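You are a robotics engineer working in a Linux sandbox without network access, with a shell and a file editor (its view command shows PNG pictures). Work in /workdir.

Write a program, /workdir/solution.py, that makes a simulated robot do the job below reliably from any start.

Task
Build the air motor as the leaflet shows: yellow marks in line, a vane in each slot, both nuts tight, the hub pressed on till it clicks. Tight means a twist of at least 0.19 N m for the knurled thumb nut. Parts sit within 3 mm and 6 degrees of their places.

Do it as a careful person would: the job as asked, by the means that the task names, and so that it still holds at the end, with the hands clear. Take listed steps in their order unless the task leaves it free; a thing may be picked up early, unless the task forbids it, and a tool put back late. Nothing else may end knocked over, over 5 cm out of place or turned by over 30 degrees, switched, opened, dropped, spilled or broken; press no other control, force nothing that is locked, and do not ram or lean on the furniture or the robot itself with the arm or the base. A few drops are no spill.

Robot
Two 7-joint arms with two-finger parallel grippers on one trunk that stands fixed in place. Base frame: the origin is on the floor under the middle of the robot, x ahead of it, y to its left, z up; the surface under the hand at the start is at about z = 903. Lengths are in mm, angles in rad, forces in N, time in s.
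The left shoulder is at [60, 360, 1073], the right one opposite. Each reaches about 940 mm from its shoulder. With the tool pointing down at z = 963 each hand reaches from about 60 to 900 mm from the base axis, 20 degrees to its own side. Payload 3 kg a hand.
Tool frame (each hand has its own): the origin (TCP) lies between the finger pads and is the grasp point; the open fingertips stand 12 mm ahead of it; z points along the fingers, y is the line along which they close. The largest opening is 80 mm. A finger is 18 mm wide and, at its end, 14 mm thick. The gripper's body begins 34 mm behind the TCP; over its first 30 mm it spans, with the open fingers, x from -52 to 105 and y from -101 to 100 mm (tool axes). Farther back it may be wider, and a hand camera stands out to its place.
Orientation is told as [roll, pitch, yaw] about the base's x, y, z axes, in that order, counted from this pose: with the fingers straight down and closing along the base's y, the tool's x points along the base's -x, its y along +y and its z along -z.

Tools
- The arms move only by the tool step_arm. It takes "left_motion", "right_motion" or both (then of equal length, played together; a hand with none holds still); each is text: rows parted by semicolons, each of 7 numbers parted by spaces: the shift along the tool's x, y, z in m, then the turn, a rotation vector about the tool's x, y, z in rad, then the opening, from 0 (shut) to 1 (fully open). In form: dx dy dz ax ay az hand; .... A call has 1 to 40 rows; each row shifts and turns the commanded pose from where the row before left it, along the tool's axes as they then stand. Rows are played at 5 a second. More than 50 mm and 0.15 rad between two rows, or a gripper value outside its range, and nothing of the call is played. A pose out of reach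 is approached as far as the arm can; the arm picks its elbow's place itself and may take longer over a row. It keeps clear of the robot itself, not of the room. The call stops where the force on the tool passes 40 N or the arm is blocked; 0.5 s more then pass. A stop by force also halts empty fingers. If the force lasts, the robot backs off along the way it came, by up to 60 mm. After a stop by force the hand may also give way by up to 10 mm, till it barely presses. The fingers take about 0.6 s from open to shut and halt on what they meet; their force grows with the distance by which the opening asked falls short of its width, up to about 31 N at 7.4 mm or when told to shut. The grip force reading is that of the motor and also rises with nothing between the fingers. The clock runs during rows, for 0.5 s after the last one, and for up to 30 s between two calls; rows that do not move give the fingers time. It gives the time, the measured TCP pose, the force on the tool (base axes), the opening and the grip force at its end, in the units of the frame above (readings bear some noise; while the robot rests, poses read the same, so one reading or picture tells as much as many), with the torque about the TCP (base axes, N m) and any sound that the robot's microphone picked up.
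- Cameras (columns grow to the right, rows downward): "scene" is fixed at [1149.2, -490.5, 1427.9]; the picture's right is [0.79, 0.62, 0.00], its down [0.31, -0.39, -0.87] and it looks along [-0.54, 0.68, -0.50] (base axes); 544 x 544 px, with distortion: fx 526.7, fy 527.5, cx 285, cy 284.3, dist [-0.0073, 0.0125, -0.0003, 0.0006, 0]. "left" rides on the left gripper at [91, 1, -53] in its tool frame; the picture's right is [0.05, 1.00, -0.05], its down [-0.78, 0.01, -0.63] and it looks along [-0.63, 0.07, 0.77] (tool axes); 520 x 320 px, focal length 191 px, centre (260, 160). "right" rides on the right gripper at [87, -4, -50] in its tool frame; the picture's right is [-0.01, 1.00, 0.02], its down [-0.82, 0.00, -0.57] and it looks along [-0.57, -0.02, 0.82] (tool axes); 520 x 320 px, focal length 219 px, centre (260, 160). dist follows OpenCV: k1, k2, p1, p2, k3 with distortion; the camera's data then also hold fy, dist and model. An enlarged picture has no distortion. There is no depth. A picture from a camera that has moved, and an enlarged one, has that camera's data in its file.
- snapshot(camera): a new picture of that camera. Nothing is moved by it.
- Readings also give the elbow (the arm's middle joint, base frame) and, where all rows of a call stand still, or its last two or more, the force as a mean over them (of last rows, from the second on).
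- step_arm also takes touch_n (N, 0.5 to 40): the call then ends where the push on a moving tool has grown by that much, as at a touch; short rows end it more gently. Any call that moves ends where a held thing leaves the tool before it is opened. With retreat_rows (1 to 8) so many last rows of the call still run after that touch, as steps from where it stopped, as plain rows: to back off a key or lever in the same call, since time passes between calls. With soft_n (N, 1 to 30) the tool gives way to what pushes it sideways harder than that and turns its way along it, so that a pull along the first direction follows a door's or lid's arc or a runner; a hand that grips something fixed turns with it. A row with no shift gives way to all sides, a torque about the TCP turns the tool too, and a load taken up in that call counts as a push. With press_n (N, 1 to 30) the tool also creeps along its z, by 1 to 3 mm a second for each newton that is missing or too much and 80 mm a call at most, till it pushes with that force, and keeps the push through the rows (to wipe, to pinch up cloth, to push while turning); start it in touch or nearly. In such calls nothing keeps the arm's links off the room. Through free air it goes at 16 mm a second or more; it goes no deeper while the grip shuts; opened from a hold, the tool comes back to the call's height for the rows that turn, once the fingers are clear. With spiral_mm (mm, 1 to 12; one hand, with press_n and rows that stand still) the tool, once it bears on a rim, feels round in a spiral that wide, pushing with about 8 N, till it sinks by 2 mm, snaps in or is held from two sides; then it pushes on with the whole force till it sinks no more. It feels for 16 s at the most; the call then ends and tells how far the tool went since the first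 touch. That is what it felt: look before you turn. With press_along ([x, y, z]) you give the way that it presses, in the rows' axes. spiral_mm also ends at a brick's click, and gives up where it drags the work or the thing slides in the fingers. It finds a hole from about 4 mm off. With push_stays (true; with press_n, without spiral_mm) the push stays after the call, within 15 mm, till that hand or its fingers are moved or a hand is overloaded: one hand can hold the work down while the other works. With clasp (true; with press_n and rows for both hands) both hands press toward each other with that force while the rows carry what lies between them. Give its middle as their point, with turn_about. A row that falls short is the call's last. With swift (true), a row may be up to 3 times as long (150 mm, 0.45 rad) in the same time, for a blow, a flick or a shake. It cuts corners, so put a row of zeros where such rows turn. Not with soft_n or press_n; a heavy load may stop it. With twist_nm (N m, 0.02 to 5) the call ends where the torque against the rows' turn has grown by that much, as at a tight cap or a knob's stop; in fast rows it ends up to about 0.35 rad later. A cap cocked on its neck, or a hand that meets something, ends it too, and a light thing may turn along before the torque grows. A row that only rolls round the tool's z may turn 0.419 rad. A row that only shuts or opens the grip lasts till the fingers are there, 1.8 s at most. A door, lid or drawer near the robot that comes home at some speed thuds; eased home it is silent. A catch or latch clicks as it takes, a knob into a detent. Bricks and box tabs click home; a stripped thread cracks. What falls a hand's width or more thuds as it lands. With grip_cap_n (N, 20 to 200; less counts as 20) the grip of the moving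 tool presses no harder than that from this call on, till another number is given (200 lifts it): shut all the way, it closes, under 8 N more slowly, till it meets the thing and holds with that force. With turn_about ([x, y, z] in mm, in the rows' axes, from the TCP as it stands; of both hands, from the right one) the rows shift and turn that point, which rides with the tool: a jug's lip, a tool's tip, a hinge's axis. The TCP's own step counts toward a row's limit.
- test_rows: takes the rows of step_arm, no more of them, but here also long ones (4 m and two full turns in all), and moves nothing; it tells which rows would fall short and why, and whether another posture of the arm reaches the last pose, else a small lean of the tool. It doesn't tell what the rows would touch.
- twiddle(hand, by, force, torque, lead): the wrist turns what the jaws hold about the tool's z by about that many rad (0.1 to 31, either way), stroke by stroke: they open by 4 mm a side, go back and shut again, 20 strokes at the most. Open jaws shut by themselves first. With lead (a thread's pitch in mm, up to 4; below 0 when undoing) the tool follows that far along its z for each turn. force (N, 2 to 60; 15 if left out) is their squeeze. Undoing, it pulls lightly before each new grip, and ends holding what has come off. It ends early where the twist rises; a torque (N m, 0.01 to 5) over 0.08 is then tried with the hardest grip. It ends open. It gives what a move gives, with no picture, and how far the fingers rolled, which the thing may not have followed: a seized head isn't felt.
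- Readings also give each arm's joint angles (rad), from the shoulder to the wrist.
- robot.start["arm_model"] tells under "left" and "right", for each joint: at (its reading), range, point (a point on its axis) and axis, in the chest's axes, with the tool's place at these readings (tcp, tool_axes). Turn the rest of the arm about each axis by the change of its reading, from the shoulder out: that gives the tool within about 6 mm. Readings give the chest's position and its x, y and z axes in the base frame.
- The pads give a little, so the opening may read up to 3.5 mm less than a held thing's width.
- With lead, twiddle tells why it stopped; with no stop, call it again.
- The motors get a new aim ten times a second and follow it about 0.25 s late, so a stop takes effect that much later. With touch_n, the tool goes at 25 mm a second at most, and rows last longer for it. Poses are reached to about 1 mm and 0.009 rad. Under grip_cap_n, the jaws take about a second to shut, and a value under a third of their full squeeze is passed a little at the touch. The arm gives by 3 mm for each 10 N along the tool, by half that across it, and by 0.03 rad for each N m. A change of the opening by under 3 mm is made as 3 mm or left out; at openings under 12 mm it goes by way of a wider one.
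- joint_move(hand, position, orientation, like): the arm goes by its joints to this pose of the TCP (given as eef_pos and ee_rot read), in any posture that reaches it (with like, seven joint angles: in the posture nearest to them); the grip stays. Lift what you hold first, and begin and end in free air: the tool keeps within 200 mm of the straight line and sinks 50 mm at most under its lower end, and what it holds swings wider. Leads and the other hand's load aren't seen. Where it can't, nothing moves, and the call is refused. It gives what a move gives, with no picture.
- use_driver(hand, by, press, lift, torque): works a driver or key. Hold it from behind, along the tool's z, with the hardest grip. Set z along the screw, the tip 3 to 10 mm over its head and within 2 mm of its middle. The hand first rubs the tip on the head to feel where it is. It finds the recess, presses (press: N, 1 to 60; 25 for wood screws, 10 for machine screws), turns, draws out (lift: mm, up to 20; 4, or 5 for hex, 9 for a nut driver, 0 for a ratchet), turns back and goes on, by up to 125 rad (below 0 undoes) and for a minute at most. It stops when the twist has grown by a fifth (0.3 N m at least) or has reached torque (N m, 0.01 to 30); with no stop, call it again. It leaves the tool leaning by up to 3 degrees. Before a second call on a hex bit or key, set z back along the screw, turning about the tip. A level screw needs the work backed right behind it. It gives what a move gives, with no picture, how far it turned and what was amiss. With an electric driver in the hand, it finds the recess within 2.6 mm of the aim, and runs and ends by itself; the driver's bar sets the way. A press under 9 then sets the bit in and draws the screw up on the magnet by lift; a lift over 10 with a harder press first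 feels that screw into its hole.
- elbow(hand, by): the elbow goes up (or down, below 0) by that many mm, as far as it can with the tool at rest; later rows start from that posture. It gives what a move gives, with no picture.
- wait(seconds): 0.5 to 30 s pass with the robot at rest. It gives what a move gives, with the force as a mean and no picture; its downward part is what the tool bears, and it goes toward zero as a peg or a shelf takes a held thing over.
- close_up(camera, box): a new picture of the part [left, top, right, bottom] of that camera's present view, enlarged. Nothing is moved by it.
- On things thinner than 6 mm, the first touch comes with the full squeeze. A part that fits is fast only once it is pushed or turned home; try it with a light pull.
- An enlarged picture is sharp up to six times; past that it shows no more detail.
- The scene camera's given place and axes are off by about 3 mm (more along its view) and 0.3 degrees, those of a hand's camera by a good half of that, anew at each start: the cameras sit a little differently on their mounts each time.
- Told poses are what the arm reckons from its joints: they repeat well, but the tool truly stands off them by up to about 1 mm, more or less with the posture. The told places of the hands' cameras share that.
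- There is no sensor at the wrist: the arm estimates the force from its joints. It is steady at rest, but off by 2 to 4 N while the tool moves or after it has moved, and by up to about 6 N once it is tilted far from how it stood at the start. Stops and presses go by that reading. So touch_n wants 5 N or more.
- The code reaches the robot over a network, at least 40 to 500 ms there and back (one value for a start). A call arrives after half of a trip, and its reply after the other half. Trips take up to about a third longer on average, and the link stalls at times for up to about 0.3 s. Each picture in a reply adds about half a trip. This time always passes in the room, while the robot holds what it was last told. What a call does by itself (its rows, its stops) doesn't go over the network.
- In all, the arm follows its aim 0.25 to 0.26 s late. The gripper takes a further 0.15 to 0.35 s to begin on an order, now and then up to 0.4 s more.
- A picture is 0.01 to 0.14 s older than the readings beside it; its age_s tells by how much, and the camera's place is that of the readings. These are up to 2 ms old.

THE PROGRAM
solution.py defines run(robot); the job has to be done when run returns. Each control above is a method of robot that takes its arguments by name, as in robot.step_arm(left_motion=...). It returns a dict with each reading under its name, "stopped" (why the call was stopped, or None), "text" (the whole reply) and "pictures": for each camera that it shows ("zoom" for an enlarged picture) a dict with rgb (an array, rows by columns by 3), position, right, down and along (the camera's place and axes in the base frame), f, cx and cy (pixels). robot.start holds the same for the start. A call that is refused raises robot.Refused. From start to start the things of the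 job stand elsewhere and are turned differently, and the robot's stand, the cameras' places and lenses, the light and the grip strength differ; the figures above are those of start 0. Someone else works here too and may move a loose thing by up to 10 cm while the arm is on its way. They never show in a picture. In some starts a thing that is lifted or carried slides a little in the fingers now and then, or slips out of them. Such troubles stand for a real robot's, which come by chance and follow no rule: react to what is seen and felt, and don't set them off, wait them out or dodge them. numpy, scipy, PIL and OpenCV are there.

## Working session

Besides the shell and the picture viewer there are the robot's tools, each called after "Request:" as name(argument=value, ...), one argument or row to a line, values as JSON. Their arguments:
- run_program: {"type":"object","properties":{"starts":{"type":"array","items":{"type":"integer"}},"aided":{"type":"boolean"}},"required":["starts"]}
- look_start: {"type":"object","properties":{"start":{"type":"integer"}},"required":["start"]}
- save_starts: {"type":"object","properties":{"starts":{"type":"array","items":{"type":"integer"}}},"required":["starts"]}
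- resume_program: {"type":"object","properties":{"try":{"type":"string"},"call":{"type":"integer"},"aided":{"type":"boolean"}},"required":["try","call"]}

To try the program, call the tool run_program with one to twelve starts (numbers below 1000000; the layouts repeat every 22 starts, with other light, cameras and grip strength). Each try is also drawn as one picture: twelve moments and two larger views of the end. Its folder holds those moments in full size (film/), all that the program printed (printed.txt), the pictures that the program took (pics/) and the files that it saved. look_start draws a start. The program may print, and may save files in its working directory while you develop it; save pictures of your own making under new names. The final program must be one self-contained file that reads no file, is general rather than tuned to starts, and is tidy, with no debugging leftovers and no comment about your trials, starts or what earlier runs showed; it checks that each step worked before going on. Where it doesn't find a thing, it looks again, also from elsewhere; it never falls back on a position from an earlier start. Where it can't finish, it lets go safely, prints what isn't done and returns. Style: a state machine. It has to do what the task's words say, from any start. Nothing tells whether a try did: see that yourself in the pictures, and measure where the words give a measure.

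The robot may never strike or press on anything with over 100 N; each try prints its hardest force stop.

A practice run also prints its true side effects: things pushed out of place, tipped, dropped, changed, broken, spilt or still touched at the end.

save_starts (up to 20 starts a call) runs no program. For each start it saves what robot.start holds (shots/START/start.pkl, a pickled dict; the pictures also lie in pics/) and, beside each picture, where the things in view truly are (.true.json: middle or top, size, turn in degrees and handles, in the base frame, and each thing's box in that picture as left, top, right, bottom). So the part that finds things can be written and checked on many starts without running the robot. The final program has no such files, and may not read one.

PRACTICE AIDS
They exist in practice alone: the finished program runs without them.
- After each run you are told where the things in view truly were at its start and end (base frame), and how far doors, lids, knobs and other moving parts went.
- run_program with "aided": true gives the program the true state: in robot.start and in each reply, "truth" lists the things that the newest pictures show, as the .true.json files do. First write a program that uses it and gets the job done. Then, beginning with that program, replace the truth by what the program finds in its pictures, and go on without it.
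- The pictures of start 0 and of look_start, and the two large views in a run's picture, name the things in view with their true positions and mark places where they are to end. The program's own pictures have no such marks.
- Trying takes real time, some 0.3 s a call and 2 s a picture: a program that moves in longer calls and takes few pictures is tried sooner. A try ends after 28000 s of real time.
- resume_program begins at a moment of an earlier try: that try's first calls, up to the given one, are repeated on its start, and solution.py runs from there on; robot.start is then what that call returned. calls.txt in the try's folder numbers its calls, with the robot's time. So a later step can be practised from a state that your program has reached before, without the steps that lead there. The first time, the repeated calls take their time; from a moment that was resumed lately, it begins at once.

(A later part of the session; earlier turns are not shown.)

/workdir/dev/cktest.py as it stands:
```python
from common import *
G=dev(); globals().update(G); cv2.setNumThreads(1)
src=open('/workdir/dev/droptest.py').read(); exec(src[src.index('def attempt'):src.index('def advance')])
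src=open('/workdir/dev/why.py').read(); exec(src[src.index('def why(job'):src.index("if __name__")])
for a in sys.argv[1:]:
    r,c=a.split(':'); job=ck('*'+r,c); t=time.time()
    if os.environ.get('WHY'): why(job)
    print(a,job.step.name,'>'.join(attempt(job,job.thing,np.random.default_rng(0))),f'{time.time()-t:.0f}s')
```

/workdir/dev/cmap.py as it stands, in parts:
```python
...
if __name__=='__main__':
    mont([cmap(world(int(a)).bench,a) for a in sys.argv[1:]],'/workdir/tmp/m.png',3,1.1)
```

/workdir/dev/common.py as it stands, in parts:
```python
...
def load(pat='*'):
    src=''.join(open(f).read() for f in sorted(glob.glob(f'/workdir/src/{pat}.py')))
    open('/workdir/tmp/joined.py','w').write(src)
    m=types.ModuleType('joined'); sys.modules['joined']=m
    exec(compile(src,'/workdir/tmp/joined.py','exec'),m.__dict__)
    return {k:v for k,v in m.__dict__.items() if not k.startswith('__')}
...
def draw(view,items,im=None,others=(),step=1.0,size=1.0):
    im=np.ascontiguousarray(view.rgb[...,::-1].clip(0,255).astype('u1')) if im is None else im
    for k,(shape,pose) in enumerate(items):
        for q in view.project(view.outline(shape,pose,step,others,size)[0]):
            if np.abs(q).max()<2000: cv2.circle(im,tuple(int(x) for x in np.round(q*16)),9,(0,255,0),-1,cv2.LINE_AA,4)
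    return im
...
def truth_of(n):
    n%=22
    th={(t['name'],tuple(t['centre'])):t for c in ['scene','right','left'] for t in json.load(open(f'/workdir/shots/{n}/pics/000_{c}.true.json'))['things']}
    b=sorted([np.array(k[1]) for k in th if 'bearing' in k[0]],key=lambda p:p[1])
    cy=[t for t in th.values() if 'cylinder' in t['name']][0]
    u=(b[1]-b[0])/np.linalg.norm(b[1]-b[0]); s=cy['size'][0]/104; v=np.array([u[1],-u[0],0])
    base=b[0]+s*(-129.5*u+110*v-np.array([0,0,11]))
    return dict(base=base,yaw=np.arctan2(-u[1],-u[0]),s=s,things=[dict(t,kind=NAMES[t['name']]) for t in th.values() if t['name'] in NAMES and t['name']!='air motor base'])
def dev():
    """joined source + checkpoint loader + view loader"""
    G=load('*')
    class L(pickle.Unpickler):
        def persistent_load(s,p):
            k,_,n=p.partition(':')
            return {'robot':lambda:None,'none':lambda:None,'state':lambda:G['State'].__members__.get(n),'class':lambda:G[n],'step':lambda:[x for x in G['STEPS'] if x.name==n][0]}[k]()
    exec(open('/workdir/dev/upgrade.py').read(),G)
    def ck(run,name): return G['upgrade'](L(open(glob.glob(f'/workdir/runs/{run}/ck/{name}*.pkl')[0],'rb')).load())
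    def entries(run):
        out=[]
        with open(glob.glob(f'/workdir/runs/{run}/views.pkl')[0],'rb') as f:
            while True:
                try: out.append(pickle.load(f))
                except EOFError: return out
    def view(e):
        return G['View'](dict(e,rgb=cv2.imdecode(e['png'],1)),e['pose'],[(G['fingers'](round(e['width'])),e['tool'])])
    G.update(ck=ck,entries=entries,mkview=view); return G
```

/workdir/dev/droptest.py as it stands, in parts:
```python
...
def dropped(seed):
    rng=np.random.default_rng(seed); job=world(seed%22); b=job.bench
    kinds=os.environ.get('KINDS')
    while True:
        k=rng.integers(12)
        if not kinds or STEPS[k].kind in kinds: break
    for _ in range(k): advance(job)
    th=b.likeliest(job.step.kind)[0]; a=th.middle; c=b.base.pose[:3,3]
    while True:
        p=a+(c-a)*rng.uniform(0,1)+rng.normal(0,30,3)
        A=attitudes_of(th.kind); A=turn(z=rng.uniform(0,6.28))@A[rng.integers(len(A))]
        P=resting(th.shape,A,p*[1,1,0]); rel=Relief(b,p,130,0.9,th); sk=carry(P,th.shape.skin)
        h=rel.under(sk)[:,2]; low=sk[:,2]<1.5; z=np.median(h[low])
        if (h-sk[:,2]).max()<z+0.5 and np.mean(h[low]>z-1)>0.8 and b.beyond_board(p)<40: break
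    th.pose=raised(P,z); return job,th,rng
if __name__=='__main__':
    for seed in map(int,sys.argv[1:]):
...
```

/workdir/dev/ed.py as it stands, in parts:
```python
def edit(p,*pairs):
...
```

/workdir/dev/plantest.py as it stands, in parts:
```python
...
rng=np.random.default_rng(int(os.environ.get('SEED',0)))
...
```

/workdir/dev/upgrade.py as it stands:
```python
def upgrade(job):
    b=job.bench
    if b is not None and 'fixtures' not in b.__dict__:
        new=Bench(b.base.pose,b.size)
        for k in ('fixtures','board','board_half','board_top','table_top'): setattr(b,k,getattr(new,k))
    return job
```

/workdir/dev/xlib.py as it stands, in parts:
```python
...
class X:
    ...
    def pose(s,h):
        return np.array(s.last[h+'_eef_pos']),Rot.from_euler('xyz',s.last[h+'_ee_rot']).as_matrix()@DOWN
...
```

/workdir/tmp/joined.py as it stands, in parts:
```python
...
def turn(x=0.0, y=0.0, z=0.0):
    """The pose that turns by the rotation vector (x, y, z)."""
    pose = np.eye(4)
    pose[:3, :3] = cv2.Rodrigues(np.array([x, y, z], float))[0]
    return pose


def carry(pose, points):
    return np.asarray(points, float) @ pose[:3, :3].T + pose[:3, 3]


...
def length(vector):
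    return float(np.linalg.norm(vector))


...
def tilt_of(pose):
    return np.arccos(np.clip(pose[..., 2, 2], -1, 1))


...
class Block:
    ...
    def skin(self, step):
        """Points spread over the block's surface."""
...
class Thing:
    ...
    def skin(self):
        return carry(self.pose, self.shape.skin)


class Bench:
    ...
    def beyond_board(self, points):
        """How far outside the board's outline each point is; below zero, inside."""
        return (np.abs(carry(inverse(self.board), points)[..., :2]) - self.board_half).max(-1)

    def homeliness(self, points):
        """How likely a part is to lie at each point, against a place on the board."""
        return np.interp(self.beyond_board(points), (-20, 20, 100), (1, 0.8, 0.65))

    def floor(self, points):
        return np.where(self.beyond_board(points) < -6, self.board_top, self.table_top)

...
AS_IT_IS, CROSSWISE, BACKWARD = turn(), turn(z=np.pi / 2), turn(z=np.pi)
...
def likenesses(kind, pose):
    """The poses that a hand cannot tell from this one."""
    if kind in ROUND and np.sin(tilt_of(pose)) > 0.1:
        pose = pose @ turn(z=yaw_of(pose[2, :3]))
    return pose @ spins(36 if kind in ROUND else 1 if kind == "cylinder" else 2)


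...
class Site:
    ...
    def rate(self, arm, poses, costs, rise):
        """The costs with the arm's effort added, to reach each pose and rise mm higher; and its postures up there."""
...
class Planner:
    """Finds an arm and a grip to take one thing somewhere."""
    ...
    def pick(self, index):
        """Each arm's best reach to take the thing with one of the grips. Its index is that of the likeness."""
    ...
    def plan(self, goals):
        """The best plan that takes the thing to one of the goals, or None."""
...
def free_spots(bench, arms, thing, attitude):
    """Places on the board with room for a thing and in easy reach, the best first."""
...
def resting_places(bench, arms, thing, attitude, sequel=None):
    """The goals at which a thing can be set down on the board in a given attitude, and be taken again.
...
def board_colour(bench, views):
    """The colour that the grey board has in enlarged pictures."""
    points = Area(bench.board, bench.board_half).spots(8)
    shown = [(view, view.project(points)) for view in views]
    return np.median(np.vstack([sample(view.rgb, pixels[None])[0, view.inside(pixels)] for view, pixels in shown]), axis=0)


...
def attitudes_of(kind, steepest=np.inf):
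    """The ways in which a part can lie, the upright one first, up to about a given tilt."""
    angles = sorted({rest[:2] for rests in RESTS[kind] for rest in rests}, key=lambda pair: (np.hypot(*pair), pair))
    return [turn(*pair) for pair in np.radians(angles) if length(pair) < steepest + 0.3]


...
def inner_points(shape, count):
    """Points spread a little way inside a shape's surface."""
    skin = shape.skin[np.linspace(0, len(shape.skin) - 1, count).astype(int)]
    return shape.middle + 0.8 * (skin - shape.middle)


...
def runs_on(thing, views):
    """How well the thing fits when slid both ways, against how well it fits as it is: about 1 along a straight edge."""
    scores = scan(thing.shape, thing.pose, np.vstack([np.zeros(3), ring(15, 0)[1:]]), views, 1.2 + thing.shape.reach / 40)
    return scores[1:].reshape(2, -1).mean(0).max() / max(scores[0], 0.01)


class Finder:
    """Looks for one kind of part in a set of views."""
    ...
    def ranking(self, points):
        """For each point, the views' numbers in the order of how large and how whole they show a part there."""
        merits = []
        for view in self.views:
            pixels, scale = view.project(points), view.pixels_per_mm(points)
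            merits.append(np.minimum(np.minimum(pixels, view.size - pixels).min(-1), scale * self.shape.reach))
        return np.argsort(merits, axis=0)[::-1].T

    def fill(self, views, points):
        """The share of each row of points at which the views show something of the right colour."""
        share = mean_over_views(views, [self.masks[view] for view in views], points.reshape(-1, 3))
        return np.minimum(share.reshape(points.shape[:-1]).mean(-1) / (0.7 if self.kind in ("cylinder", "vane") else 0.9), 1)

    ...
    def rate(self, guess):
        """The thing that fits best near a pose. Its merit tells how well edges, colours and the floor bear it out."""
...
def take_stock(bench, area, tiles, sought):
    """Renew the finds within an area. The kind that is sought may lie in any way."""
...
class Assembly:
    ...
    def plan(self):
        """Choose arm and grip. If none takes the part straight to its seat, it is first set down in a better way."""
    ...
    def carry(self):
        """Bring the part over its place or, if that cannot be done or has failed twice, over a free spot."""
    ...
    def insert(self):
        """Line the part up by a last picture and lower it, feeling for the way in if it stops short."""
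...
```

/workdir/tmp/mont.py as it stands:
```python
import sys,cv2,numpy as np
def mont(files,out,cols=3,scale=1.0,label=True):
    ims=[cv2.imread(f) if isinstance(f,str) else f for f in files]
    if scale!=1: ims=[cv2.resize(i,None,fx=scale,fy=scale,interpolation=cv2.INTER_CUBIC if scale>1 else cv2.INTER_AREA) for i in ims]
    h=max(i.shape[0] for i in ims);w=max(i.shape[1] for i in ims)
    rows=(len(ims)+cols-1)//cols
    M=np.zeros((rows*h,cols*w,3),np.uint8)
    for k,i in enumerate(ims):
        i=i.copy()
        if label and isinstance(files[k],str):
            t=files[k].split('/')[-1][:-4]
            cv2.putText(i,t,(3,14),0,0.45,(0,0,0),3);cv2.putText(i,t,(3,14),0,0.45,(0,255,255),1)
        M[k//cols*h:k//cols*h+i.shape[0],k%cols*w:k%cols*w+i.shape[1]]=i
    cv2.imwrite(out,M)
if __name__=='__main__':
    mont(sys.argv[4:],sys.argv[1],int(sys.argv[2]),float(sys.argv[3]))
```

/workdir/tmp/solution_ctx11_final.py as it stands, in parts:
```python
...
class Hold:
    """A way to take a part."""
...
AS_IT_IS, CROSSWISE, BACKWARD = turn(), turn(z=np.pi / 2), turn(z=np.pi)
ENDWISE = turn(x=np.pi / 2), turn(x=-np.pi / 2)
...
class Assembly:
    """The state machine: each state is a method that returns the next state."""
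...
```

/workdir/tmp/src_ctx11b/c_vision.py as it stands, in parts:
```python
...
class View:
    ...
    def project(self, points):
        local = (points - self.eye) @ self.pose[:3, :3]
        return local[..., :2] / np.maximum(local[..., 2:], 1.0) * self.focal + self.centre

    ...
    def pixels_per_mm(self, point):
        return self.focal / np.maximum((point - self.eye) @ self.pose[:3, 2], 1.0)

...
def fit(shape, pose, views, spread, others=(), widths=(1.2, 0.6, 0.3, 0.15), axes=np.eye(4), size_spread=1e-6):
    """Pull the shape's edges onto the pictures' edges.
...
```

```bash
cd /workdir/dev && cat > ../tmp/t1.py <<'E'
import sys; sys.path.insert(0,'/workdir/dev')
from common import *
G=dev(); globals().update(G); cv2.setNumThreads(1)
run='042_start2350'; E=entries(run); job=ck(run,'64_plan'); true=job.thing.pose; b=job.bench
tiles=[mkview(e) for e in E if e['state']=='SURVEY' and e['f']>300]
ins=[mkview(e) for e in E if e['state']=='INSPECT']
ims=[]
for V,c in((tiles,b.board[:3,3]),(ins,job.thing.middle)):
    F=Finder(b,'rotor',V,c,job.thing); th=F.rate(true); shape=F.shape
    views=[V[k] for k in F.ranking(th.middle)[:3]]
    f=fit(shape,th.pose,views,(2,2,2,.1,.1,.1),F.others,widths=(1.5,.8,.4,.3))
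    print('merit',th.merit,th.middle,'sup',f.support,'fill',F.fill(views,carry(th.pose,inner_points(shape,100))),'sunk',np.percentile(b.floor(th.skin)-th.skin[:,2],98),'runs',runs_on(th,views))
    for v in views:
        p=v.project(th.middle).astype(int); r=int(v.pixels_per_mm(th.middle)*55)
        for im in draw(v,[(shape,th.pose)]),np.repeat((F.masks[v]*255).astype('u1')[...,None],3,2):
            im=cv2.getRectSubPix(im,(2*r,2*r),tuple(map(float,p))); ims.append(cv2.resize(im,(300,300)))
cv2.imwrite('/workdir/tmp/m.png',np.vstack([np.hstack(ims[::2]),np.hstack(ims[1::2])]))
print(b.board_top,b.table_top,b.beyond_board(th.middle))
t=b.tall; t=t[(np.abs(t[:,0]-740)<140)&(t[:,1]>0)&(t[:,1]<260)]
for x in range(600,880,20):
    s=t[np.abs(t[:,0]-x)<=5]
    if len(s): print(x,[(int(y),int(s[s[:,1]==y,2].max())) for y in np.unique(s[:,1])[:7]])
E
python3 ../tmp/t1.py; cat ../src/c_vision.py
```

```text
merit 0.35488346341588856 [743.02 104.62 915.98] sup 0.5367506512544516 fill 0.9166666666666666 sunk 4.815909545394277 runs 0.41781868024280394
merit 0.634388435330498 [739.95 103.83 919.14] sup 0.6787866818821856 fill 0.9333333333333332 sunk 1.7922384029849858 runs 0.37634390925530165
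913.3156254092764 901.4998951027463 25.408257605896097
620 [(150, 940), (155, 940), (160, 940), (165, 940), (170, 935), (175, 935), (180, 935)]
640 [(145, 930), (150, 975), (155, 975), (160, 975), (165, 975), (170, 975), (175, 970)]
660 [(145, 1015), (150, 1010), (155, 1015), (160, 1015), (165, 1010), (170, 1015), (175, 1010)]
680 [(140, 1025), (145, 1035), (150, 1035), (155, 1040), (160, 1040), (165, 1040), (170, 1040)]
700 [(140, 1050), (145, 1070), (150, 1070), (155, 1070), (160, 1070), (165, 1070), (170, 1070)]
720 [(140, 1050), (145, 1115), (150, 1110), (155, 1115), (160, 1110), (165, 1095), (170, 1100)]
740 [(145, 1135), (150, 1140), (155, 1140), (160, 1140), (165, 1135), (170, 1135), (175, 1140)]
760 [(140, 1130), (145, 1150), (150, 1155), (155, 1155), (160, 1155), (165, 1155), (170, 1155)]
780 [(140, 1165), (145, 1170), (150, 1175), (155, 1175), (160, 1180), (165, 1180), (170, 1180)]
800 [(140, 1185), (145, 1190), (150, 1190), (155, 1190), (160, 1185), (165, 1185), (170, 1190)]


# ---------------------------------------------------------------- pictures

FEWEST_POINTS = 50  # a fit with fewer edge points in sight than this gets less support


def camera_pose(picture):
    pose = shift(*picture["position"])
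    left, _, right = np.linalg.svd(np.column_stack([picture[k] for k in ("right", "down", "along")]))
    pose[:3, :3] = left @ right
    return pose


def sample(image, pixels):
    """The image's values at an array of pixels (rows by columns by 2)."""
    pixels = pixels.astype(np.float32)
    return cv2.remap(image, pixels[..., 0], pixels[..., 1], cv2.INTER_LINEAR, borderMode=cv2.BORDER_REPLICATE)


class View:
    """A picture, the place of its camera, and the things known to stand in its way."""

    DIRECTIONS = 12

    def __init__(self, picture, pose, screens=()):
        self.pose, self.eye, self.screens = pose, pose[:3, 3], list(screens)
        self.focal = picture["f"]
        self.centre = np.array([picture["cx"], picture["cy"]]) - 0.5
        self.rgb = cv2.GaussianBlur(picture["rgb"].astype(np.float32), (0, 0), 0.8)
        self.size = np.array(self.rgb.shape[1::-1])
        gx, gy = (cv2.Scharr(self.rgb, -1, *order, scale=1 / 32) for order in ((1, 0), (0, 1)))
        tensor = np.dstack([(gx * gx).sum(2), (gx * gy).sum(2), (gy * gy).sum(2)])
        grain = float(np.percentile(tensor[..., 0] + tensor[..., 2], 35))
        self.tensor = tensor / (6 * grain + 2.0)
        self.maps, self.grey = {}, None

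    def project(self, points):
        local = (points - self.eye) @ self.pose[:3, :3]
        return local[..., :2] / np.maximum(local[..., 2:], 1.0) * self.focal + self.centre

    def inside(self, pixels, border=3):
        return ((pixels > border) & (pixels < self.size - 1 - border)).all(-1)

    def pixels_per_mm(self, point):
        return self.focal / np.maximum((point - self.eye) @ self.pose[:3, 2], 1.0)

    def unscreened(self, points, others=()):
        """Which points are in sight. The others count as a little lower, so that what is let into them shows."""
        clear = np.ones(len(points), bool)
        for shape, pose in self.screens + [(shape, raised(pose, -2.5)) for shape, pose in others]:
            back = inverse(pose)
            local, eye = carry(back, points), carry(back, self.eye)
            rays = unit(local - eye)
            near = np.linalg.norm(np.cross(rays, shape.middle - eye), axis=1) < shape.reach + 1
            if near.any():
                clear[near] &= ~shape.hides(local[near], eye, 0.4)
        return clear

    def outline(self, shape, pose, step, others=(), size=1.0):
        """A shape's edge points in sight, and the direction across each edge in the picture."""
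        points, ways = shape.edges(carry(inverse(pose), self.eye) / size, step)
        points, ways = carry(pose, points * size), ways @ pose[:3, :3].T
        run = self.project(points + 0.1 * ways) - self.project(points)
        keep = self.unscreened(points, others)
        keep &= np.linalg.norm(run, axis=1) > 0.025 * self.pixels_per_mm(pose[:3, 3])
        return points[keep], unit(run[keep])[:, ::-1] * [1, -1]

    @staticmethod
    def edge_strength(tensor, nx, ny):
        """The slope across a direction, and from 0 to 1 how clearly an edge runs along it."""
        total = tensor[..., 0] + tensor[..., 2]
        across = np.maximum(tensor[..., 0] * nx * nx + 2 * tensor[..., 1] * nx * ny + tensor[..., 2] * ny * ny, 0)
        return np.sqrt(across), np.clip((5 * across - 4 * total - 0.4) / (total + 1), 0, 1)

    def edges_near(self, pixels, normals, reach):
        """Offsets and strengths of the picture's edges along each normal."""
        steps = np.arange(-reach - 1, reach + 2)
        lines = pixels[:, None] + normals[:, None] * steps[:, None]
        beside = normals[:, None, ::-1] * [1, -1]
        tensor = sum(sample(self.tensor, lines + k * beside) for k in (-1.5, 0, 1.5)) / 3
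        slope, strength = self.edge_strength(tensor, normals[:, :1], normals[:, 1:])
        before, here, after = slope[:, :-2], slope[:, 1:-1], slope[:, 2:]
        peak = (here > before) & (here >= after)
        offsets = steps[1:-1] + peak * 0.5 * (before - after) / np.minimum(before - 2 * here + after, -1e-6)
        return offsets, peak * strength[:, 1:-1]

    def edge_maps(self, slack, point):
        """For each direction, how much likelier than by chance an edge is within slack mm of each pixel."""
        if slack not in self.maps:
            reach = int(np.clip(round(slack * self.pixels_per_mm(point)), 1, 12))
            grid = np.dstack(np.meshgrid(*map(np.arange, self.size))).astype(np.float32)
            disc = cv2.getStructuringElement(cv2.MORPH_ELLIPSE, (2 * reach + 1,) * 2)
            maps = []
            for angle in np.arange(self.DIRECTIONS) * np.pi / self.DIRECTIONS:
                normal = np.array([np.cos(angle), np.sin(angle)], np.float32)
                slope, strength = self.edge_strength(self.tensor, *normal)
                crest = (slope >= sample(slope, grid + normal)) & (slope >= sample(slope, grid - normal))
                hit = cv2.GaussianBlur(cv2.dilate(strength * crest, disc), (0, 0), 0.6 * reach)
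                maps.append(100 * (hit - 0.6 * cv2.blur(hit, (8 * reach + 9,) * 2)))
            self.maps = {slack: np.pad(np.array(maps, np.int8)[:, 1:-1, 1:-1], ((0, 0), (1, 1), (1, 1)))}
        return self.maps[slack]


def scan(shape, pose, moves, views, slack, others=(), step=2.0):
    """How well the shape's edges meet the pictures' edges, within slack mm, for each shift of the pose."""
    total, count = np.zeros(len(moves)), np.zeros(len(moves))
    middle = carry(pose, shape.middle)
    for view in views:
        share = view.inside(view.project(middle + moves), 0)
        if not share.any():
            continue
        points, normals = view.outline(shape, pose, step, others)
        maps = view.edge_maps(slack, middle)
        bins = np.rint(np.arctan2(normals[:, 1], normals[:, 0]) / np.pi * view.DIRECTIONS).astype(int) % view.DIRECTIONS
        local = ((points - view.eye) @ view.pose[:3, :3]).astype(np.float32).T
        moved = (moves[share] @ view.pose[:3, :3]).astype(np.float32).T[..., None]
        gain = np.float32(view.focal) / (local[2] + moved[2])
        column, row = (np.clip(((local[k] + moved[k]) * gain + np.float32(view.centre[k] + 0.5)).astype(np.int32),
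                               0, view.size[k] - 1) for k in (0, 1))
        total[share] += maps[bins, row, column].sum(1) / 100
        count[share] += len(points)
    return total / (count + 8)


@dataclass
class Fit:
    pose: np.ndarray
    support: float
    size: float = 1.0


def fit(shape, pose, views, spread, others=(), widths=(1.2, 0.6, 0.3, 0.15), axes=np.eye(4), size_spread=1e-6):
    """Pull the shape's edges onto the pictures' edges.

    spread: how far the pose may be off along and about the given axes (mm and rad).
    The support is the share of the edges in sight that the pictures bear out.
    """
    axes, size, support = axes[:3, :3], 1.0, 0.0
    stiffness = np.maximum([*spread, size_spread], 1e-6) ** -2.0
    moved = np.zeros(7)
    step = 1.0 if shape.reach < 45 else 2.0
    for width in widths:
        middle = carry(pose, shape.middle * size)
        measured = []
        for view in views:
            points, normals = view.outline(shape, pose, step, others, size)
            keep = view.inside(view.project(points))
            if keep.sum() < 5:
                continue
            points, normals = points[keep], normals[keep]
            pixels = view.project(points)
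            pull = np.column_stack([((view.project(points + 0.01 * a) - pixels) * normals).sum(1) for a in axes.T]) * 100
            lever = (points - middle) @ axes
            slope = np.c_[pull, np.cross(lever, pull), (lever * pull).sum(1)]
            blur = max(width * view.pixels_per_mm(middle), 0.6)
            measured.append((slope, blur, *view.edges_near(pixels, normals, int(3 * blur) + 2)))
        if not measured:
            return Fit(pose, 0.0, size)
        change = np.zeros(7)
        for _ in range(8):
            matrix, vector, borne = np.diag(stiffness), -stiffness * moved, []
            for slope, blur, offsets, strengths in measured:
                miss = (offsets - (slope @ change)[:, None]) / blur
                belief = strengths * np.exp(-0.5 * miss ** 2)
                belief /= (belief.sum(1, keepdims=True) + 0.15) * 6 * blur ** 2
                matrix += slope.T @ (slope * belief.sum(1, keepdims=True))
                vector += slope.T @ (belief * offsets).sum(1)
                borne.append((np.minimum(2 * strengths, 1) * (np.abs(miss) < 2)).max(1))
            change = np.linalg.solve(matrix, vector)
        support = float(sum(map(np.sum, borne)) / max(sum(map(len, borne)), FEWEST_POINTS))
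        moved += change
        size *= 1 + change[6]
        pose = turned(pose, axes @ change[3:6])
        pose = placed(pose, middle + axes @ change[:3] - pose[:3, :3] @ shape.middle * size)
    return Fit(pose, support, size)
```

View /workdir/tmp/m.png

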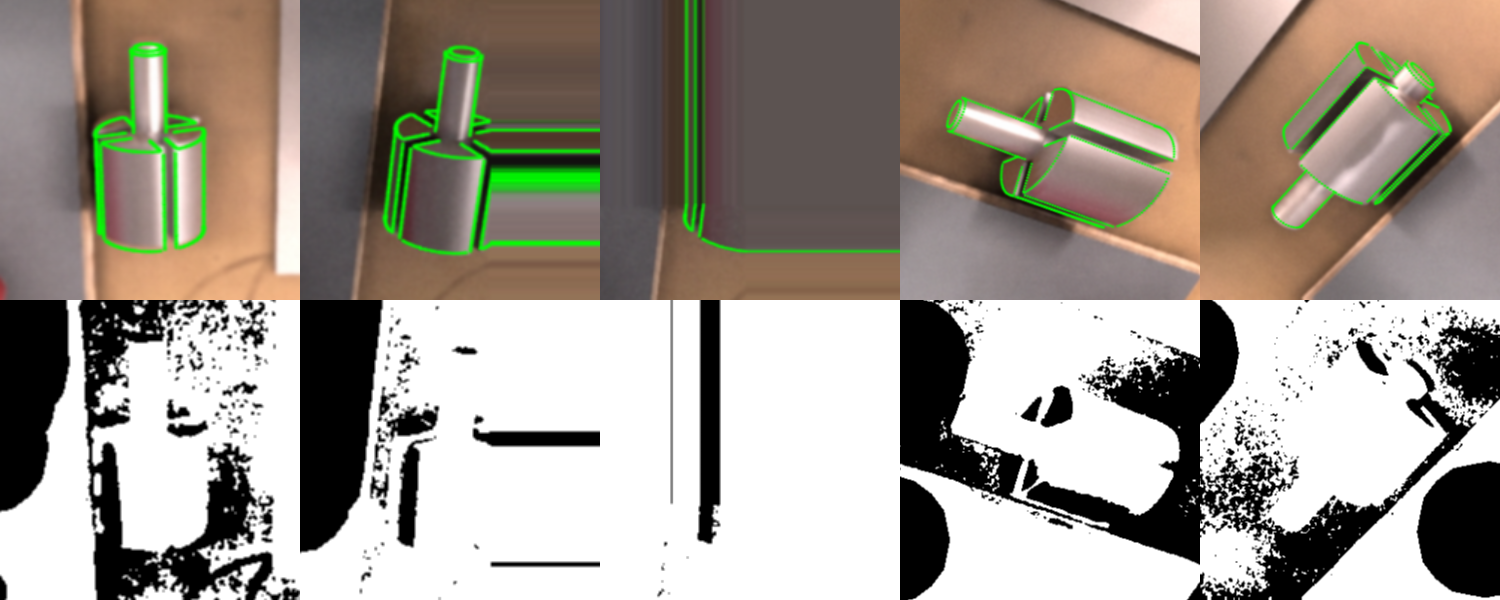

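```bash
cd /workdir && python3 - <<'E'
import glob,re
for f in sorted(glob.glob('runs/*/log.txt')):
    st=None;out=[];t=''
    for l in open(f):
        m=re.match(r'== (\w+) \((.*?)\)',l)
        if m: st=m.groups()
        m=re.match(r'  #\d+ (\d+)s',l)
        if m: t=m.group(1)
        if l.startswith('Setback') and ('left the tool' in l or 'not between' in l): out.append(f'{st[1]}/{st[0]}@{t}')
    if out: print(f.split('/')[1],out,l.strip()[:30])
E
ls runs | wc -l; ls runs/*/views.pkl | wc -l; df -h . | tail -1
```

```text
020_start2209 ['cylinder/recover@288'] Not done: vane 3, vane 4, end 
024_start2200 ['rotor/carry@324'] RuntimeError: guard
024_start2202 ['rotor/carry@339'] RuntimeError: guard
024_start2211 ['nut 1/grasp@1312'] Not done: nut 1, nut 2, hub
028_start2222 ['vane 3/recover@776'] Not done: vane 4, end plate, u
028_start2223 ['nut 2/carry@990', 'nut 2/grasp@1586', 'nut 2/grasp@1802', 'nut 2/grasp@1929', 'nut 2/grasp@2058', 'nut 2/grasp@2194'] Not done: nut 2, hub
028_start2228 ['lower bearing/carry@144'] Not done: lower bearing, rotor
028_start2234 ['vane 3/carry@518', 'nut 2/grasp@1142', 'nut 2/carry@1212', 'hub/grasp@1535'] The air motor is built.
028_start2239 ['lower bearing/carry@142', 'nut 1/grasp@931', 'nut 1/carry@992'] Not done: nut 2, hub
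028_start2240 ['lower bearing/carry@150'] Not done: lower bearing, rotor
028_start2243 ['vane 4/grasp@578'] The air motor is built.
029_start2249 ['cylinder/carry@267'] Not done: end plate, upper bea
029_start2263 ['vane 2/grasp@420'] The air motor is built.
034_start2266 ['vane 3/carry@566'] Not done: vane 4, end plate, u
034_start2267 ['cylinder/grasp@298'] The air motor is built.
034_start2272 ['lower bearing/carry@156'] The air motor is built.
034_start2281 ['lower bearing/carry@164'] The air motor is built.
037_start2276 ['end plate/grasp@846', 'end plate/carry@854'] The air motor is built.
037_start2282 ['lower bearing/grasp@173', 'nut 1/grasp@1142', 'nut 2/carry@1451'] The air motor is built.
038_start2325 ['lower bearing/carry@148', 'nut 2/grasp@950'] The air motor is built.
038_start2331 ['vane 3/carry@539'] Not done: vane 3, vane 4, end 
140
114
/dev/vda        252G   21G   61G  26% /
```

```bash
cd /workdir && cat dev/ed.py dev/par.sh
cd dev && python3 - <<'E'
from ed import edit
edit('f_',("""              Hold(AS_IT_IS, 39.8, [(0, 0, z) for z in (29, 38, 21, 14)], (4.0, 7.0, 10.0), 4.5, 2.0)],
""","""              Hold(AS_IT_IS, 39.8, [(0, 0, z) for z in (29, 38, 21, 14)], (4.0, 7.0, 10.0), 4.5, 2.0),
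              *(Hold(side, 39.0, [(0, y, 27.3)], (6.5,), 2.0, 4.0, 0, (0, 15)) for side, y in zip(ENDWISE, (-13, 13)))],
"""))
E
WHY=1 python3 cktest.py 042_start2350:64_plan
```

```text
def edit(p,*pairs):
    import glob
    p=glob.glob('/workdir/src/'+p+'*')[0] if '/' not in p else p
    s=open(p).read()
    for a,b in pairs:
        if isinstance(a,tuple):
            assert s.count(a[0])==1,(p,a[0],s.count(a[0]))
            i=s.index(a[0]); j=s.index(a[1],i+1) if a[1] else len(s); s=s[:i]+b+s[j:]
        else:
            assert s.count(a)==1,(p,a,s.count(a)); s=s.replace(a,b)
    open(p,'w').write(s)
#!/bin/bash
# par.sh script args... : split args over 2 cores
s=$1; shift; a=(); b=(); i=0; for x in "$@"; do if ((i%2)); then b+=($x); else a+=($x); fi; ((i++)); done
cd /workdir; python3 $s "${a[@]}" > tmp/f1.txt 2>&1 & python3 $s "${b[@]}" > tmp/f2.txt 2>&1; wait; cat tmp/f1.txt tmp/f2.txt
  rotor [739.94 103.83 919.14] axis [-1.    0.07 -0.01] x [-0.07 -0.93  0.37] dist [727, 823]
   r lack 0.1 wr/palm/fing/clut[74.7 26.3 16.8 38.5] w38 d6.5 at[  0. -13.  27.] skew15 roll4 z[ 0.18  0.3  -0.94] x[-0.31 -0.89 -0.34]
   r lack 0.1 wr/palm/fing/clut[70.3 31.7 20.9 44.4] w38 d6.5 at[  0. -13.  27.] skew0 roll4 z[ 0.1   0.33 -0.94] x[-0.07 -0.94 -0.34]
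   l lack 13.3 wr/palm/fing/clut[ 24.4 -10.8  -2.5  16.6] w38 d6.5 at[ 0. 13. 27.] skew15 roll4 z[ 0.32  0.7  -0.64] x[0.21 0.61 0.77]
   l lack 21.7 wr/palm/fing/clut[ 11.7 -15.5  -6.2  17.3] w12 d3.0 at[ 0.  0. 68.] skew45 roll16 z[ 0.63  0.55 -0.55] x[0.09 0.65 0.75]
   left dir [ 0.94 -0.35] leans [ 0  5 10 15 20 25 30 35 40 45 50]
   right dir [0.83 0.56] leans [10 15 20 25 30 35 40 45 50 55 60]
042_start2350:64_plan rotor NONE 14s
```

```bash
cd /workdir/dev && cat > ../tmp/t2.py <<'E'
import sys; sys.path.insert(0,'/workdir/dev')
from common import *
G=dev(); globals().update(G); cv2.setNumThreads(1)
job=ck('042_start2350','64_plan'); b=job.bench; th=job.thing
pl=Planner(b,job.arms,th)
for i,g in enumerate(pl.grips):
    if g.cost>=4 and g.width<39*b.size+.01 and g.width>30: print(i,g.cost,g.opening,pl.least_costs[i],[r.cost for r in pl.pick(i)])
for A in attitudes_of('rotor',tilt_of(th.pose)):
    print(np.degrees(tilt_of(A)),free_spots(b,job.arms,th,A))
    for G_ in resting_places(b,job.arms,th,A):
        p=pl.plan(G_); print('  ',np.isfinite(G_.costs).sum(),len(G_.costs),p and p.cost)
print(pl.likenesses[:,2,1].round(2))
E
python3 ../tmp/t2.py
```

```text
1619 4.0 53 0.0025646422095645903 [np.float64(inf), np.float64(1.4261828090641366)]
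1620 7.141592653589793 61 0.0025646422095645903 [np.float64(inf), np.float64(1.3702065262418586)]
1621 4.0 53 0.0025646422095645903 [np.float64(inf), np.float64(inf)]
1622 7.141592653589793 61 0.0025646422095645903 [np.float64(inf), np.float64(inf)]
0.0 [[ 658.22 -336.86  913.32]
 [ 631.51 -377.19  913.32]
 [ 659.08 -415.08  913.32]
 [ 610.79 -417.92  913.32]]
   24 24 None
   24 24 None
   24 24 None
   24 24 None
27.999999999999996 [[ 658.22 -336.86  913.32]
 [ 631.51 -377.19  913.32]
 [ 659.08 -415.08  913.32]
 [ 610.79 -417.92  913.32]]
   48 48 None
   48 48 None
   48 48 None
   48 48 None
90.0 [[ 658.22 -336.86  913.32]
 [ 631.51 -377.19  913.32]
 [ 659.08 -415.08  913.32]
 [ 610.79 -417.92  913.32]]
   12 48 None
   22 48 None
   22 48 None
   26 48 None
[-0.   -0.17 -0.34 -0.5  -0.64 -0.77 -0.87 -0.94 -0.98 -1.   -0.98 -0.94 -0.87 -0.77 -0.64 -0.5  -0.34 -0.17 -0.    0.17  0.34  0.5   0.64  0.77  0.87  0.94  0.98  1.    0.98  0.94  0.87  0.77  0.64
  0.5   0.34  0.17]
```

```bash
cd /workdir/dev && python3 - <<'E'
from ed import edit
edit('f_',("""*(Hold(side, 39.0, [(0, y, 27.3)], (6.5,), 2.0, 4.0, 0, (0, 15)) for side, y in zip(ENDWISE, (-13, 13)))],
""","""*(Hold(CROSSWISE @ side, 39.0, [(x, 0, 27.3)], (6.5,), 2.0, 4.0, 0, (0, 15)) for side, x in zip(ENDWISE, (13, -13)))],
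"""))
E
python3 cktest.py 042_start2350:64_plan
python3 - <<'E'
s=open('/workdir/dev/droptest.py').read()
s=s.replace("""        A=attitudes_of(th.kind); A=turn(z=rng.uniform(0,6.28))@A[rng.integers(len(A))]
""","""        A=attitudes_of(th.kind); A=turn(z=rng.uniform(0,6.28))@A[rng.integers(len(A))]
        if os.environ.get('ROLL'):
            p=carry(b.board,(rng.uniform(-330,330),rng.uniform(-150,190),0))
            if len(b.tall) and cKDTree(b.tall[:,:2]).query(p[:2])[0]<0.8*th.shape.reach: continue
            if th.kind in('rotor','hub') and abs(A[2,2])>.5: continue
""").replace("b.beyond_board(p)<40","b.beyond_board(p)<(80 if os.environ.get('ROLL') else 40)")
open('/workdir/dev/droptest.py','w').write(s)
E
cd /workdir; ls tmp/stock*.pkl | wc -l; time ROLL=1 KINDS=rotor,hub,nut,bearing timeout 560 dev/par.sh dev/droptest.py $(seq 500 547)
```

```text
042_start2350:64_plan rotor t90:r7(w38s0)>t33:r1 11s
18
540 L12 lower bearing [-165   51   43] t0:r5>BAD 5s
544 L16 upper bearing [-292   94    2] NONE 8s
501 L17 nut 2 [-282  102   -4] NONE 17s
509 L3 hub [ 68 161  -1] NONE 16s
541 L13 upper bearing [302 138   2] NONE 8s
real	4m30.855s
user	7m29.435s
sys	0m1.289s
```

```bash
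cd /workdir/dev && python3 - <<'E'
from ed import edit
edit('g_',("""    up = max((attitude[2, :3] for attitude in attitudes_of(thing.kind)), key=lambda axis: axis @ thing.pose[2, :3])
""","""    ups = likenesses(thing.kind, thing.pose)[:, 2, :3]
    up = max((attitude[2, :3] for attitude in attitudes_of(thing.kind)), key=lambda axis: (ups @ axis).max())
"""))
E
python3 cktest.py 042_start2350:64_plan
cat > sunktest.py <<'E'
from common import *
G=dev(); globals().update(G); cv2.setNumThreads(1)
_rate=Finder.rate; rec=[]
def rate(s,g):
    th=_rate(s,g); sunk=np.percentile(s.bench.floor(th.skin)-th.skin[:,2],98)
    v=s.views[s.ranking(th.middle)[0]]
    rec.append((s.kind,th.middle,th.merit/np.clip(1.2-.1*sunk,.3,1),sunk,length(v.eye-th.middle),s.bench.homeliness(th.middle),tilt_of(th.pose))); return th
Finder.rate=rate
for run in sys.argv[1:]:
    n=int(run.split('start')[1]); T=truth_of(n); E=entries(run); rec.clear()
    names=sorted((os.path.basename(f)[:-4] for f in glob.glob(f'/workdir/runs/{run}/ck/*')),key=lambda s:int(s.split('_')[0]))
    job=ck(run,[s for s in names if 'survey' in s][0]); b=job.bench
    tiles=[mkview(e) for e in [e for e in E if e['state']=='SURVEY'][:30] if e['f']>300]
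    b.grey=board_colour(b,tiles); take_stock(b,job.area,tiles,None)
    pickle.dump((T,list(rec)),open(f'/workdir/tmp/sunk_{n}.pkl','wb'))
E
cd /workdir; time timeout 570 dev/par.sh dev/sunktest.py $(ls -d runs/038_* runs/037_* | grep -v 2315 | sed 's,runs/,,' | tail -14)
```

```text
042_start2350:64_plan rotor t90:r7(w38s0)>t90:r4 12s
Still running in the background as job /tmp/bash_jobs.1000/eea746bd1c20 (pid 17714).
```

```bash
cd /workdir; pkill -f sunktest; cat tmp/f1.txt tmp/f2.txt; ls tmp/sunk_*.pkl | wc -l; cat > tmp/t3.py <<'E'
import pickle,glob,numpy as np
np.set_printoptions(precision=2,suppress=True,linewidth=200)
D=[pickle.load(open(f,'rb')) for f in sorted(glob.glob('/workdir/tmp/sunk_*.pkl'))]
rules={'old':lambda s,d:np.clip(1.2-.1*s,.3,1),'dist':lambda s,d:np.clip(1.2-16*s/d,.3,1),'mid':lambda s,d:np.clip(1-.1*(s-d/85),.3,1)}
ts=[];fs=[]
for name,R in rules.items():
    rows={}
    for T,rec in D:
        for kind in {r[0] for r in rec}:
            tr=[x for x in T['things'] if x['kind']==kind]; F=[r for r in rec if r[0]==kind]
            m=np.array([r[2]*R(r[3],r[4])*r[5] for r in F]); d=np.array([[np.linalg.norm(r[1]-x['centre']) for x in tr] for r in F])
            true=[m[d[:,k]<9].max(initial=0) for k in range(len(tr))]; false=m[d.min(1)>15].max(initial=0)
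            rows.setdefault(kind,[]).append((min(true),false))
            if name=='old':
                ts+=[F[np.where(d[:,k]<9,m,-1).argmax()][3] for k in range(len(tr)) if true[k]]; fs.append(F[np.where(d.min(1)>15,m,-1).argmax()][3])
    print(name)
    for k,v in sorted(rows.items()): v=np.array(v); print('  ',k,'true',np.sort(v[:,0])[:5],'false',np.sort(v[:,1])[-4:],'margin',np.sort(v[:,0]-v[:,1])[:5])
print(np.percentile(ts,[5,25,50,75,90,95,99]),np.percentile(fs,[5,25,50,75,90,95]))
E
python3 tmp/t3.py
```

```text
9
old
   bearing true [0.57 0.69 0.78 0.79 0.79] false [0.31 0.32 0.32 0.33] margin [0.41 0.45 0.46 0.46 0.47]
   cylinder true [0.74 0.77 0.85 0.87 0.9 ] false [0.19 0.19 0.22 0.23] margin [0.59 0.62 0.62 0.67 0.69]
   hub true [0.45 0.55 0.59 0.64 0.67] false [0.1  0.14 0.17 0.46] margin [0.21 0.35 0.4  0.5  0.54]
   nut true [0.27 0.4  0.45 0.5  0.53] false [0.39 0.39 0.47 0.48] margin [-0.1   0.03  0.05  0.09  0.13]
   plate true [0.82 0.85 0.87 0.89 0.89] false [0.33 0.35 0.37 0.4 ] margin [0.51 0.52 0.52 0.52 0.54]
   rotor true [0.47 0.47 0.64 0.68 0.69] false [0.26 0.4  0.41 0.44] margin [0.04 0.06 0.3  0.45 0.47]
   vane true [0.33 0.42 0.43 0.55 0.6 ] false [0.3  0.31 0.39 0.49] margin [0.03 0.04 0.11 0.14 0.35]
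dist
   bearing true [0.57 0.69 0.78 0.79 0.79] false [0.33 0.34 0.35 0.37] margin [0.32 0.38 0.41 0.46 0.46]
   cylinder true [0.74 0.77 0.85 0.87 0.9 ] false [0.19 0.19 0.22 0.23] margin [0.59 0.62 0.62 0.67 0.69]
   hub true [0.45 0.55 0.59 0.64 0.67] false [0.14 0.16 0.17 0.46] margin [0.21 0.33 0.38 0.5  0.52]
   nut true [0.28 0.4  0.45 0.5  0.53] false [0.45 0.48 0.49 0.5 ] margin [-0.16 -0.    0.03  0.04  0.09]
   plate true [0.82 0.85 0.87 0.89 0.89] false [0.37 0.4  0.4  0.4 ] margin [0.47 0.48 0.51 0.51 0.52]
   rotor true [0.47 0.47 0.64 0.68 0.69] false [0.26 0.4  0.41 0.44] margin [0.04 0.06 0.3  0.45 0.47]
   vane true [0.45 0.46 0.58 0.59 0.6 ] false [0.31 0.43 0.45 0.49] margin [0.   0.04 0.14 0.26 0.35]
mid
   bearing true [0.57 0.69 0.78 0.79 0.79] false [0.33 0.34 0.35 0.37] margin [0.34 0.41 0.41 0.46 0.46]
   cylinder true [0.74 0.77 0.85 0.87 0.9 ] false [0.19 0.19 0.22 0.23] margin [0.59 0.62 0.62 0.67 0.69]
   hub true [0.45 0.55 0.59 0.64 0.67] false [0.11 0.14 0.17 0.46] margin [0.21 0.33 0.4  0.5  0.54]
   nut true [0.28 0.4  0.45 0.5  0.53] false [0.45 0.45 0.49 0.5 ] margin [-0.13 -0.    0.03  0.04  0.09]
   plate true [0.82 0.85 0.87 0.89 0.89] false [0.37 0.4  0.4  0.4 ] margin [0.47 0.48 0.51 0.51 0.52]
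   rotor true [0.47 0.47 0.64 0.68 0.69] false [0.26 0.4  0.41 0.44] margin [0.04 0.06 0.3  0.45 0.47]
   vane true [0.45 0.46 0.57 0.59 0.6 ] false [0.31 0.42 0.45 0.49] margin [0.   0.03 0.14 0.26 0.35]
[-6.79 -2.41 -0.5   0.41  1.53  2.41  4.64] [-6.98 -1.54  0.28  2.17  3.26  4.18]
```

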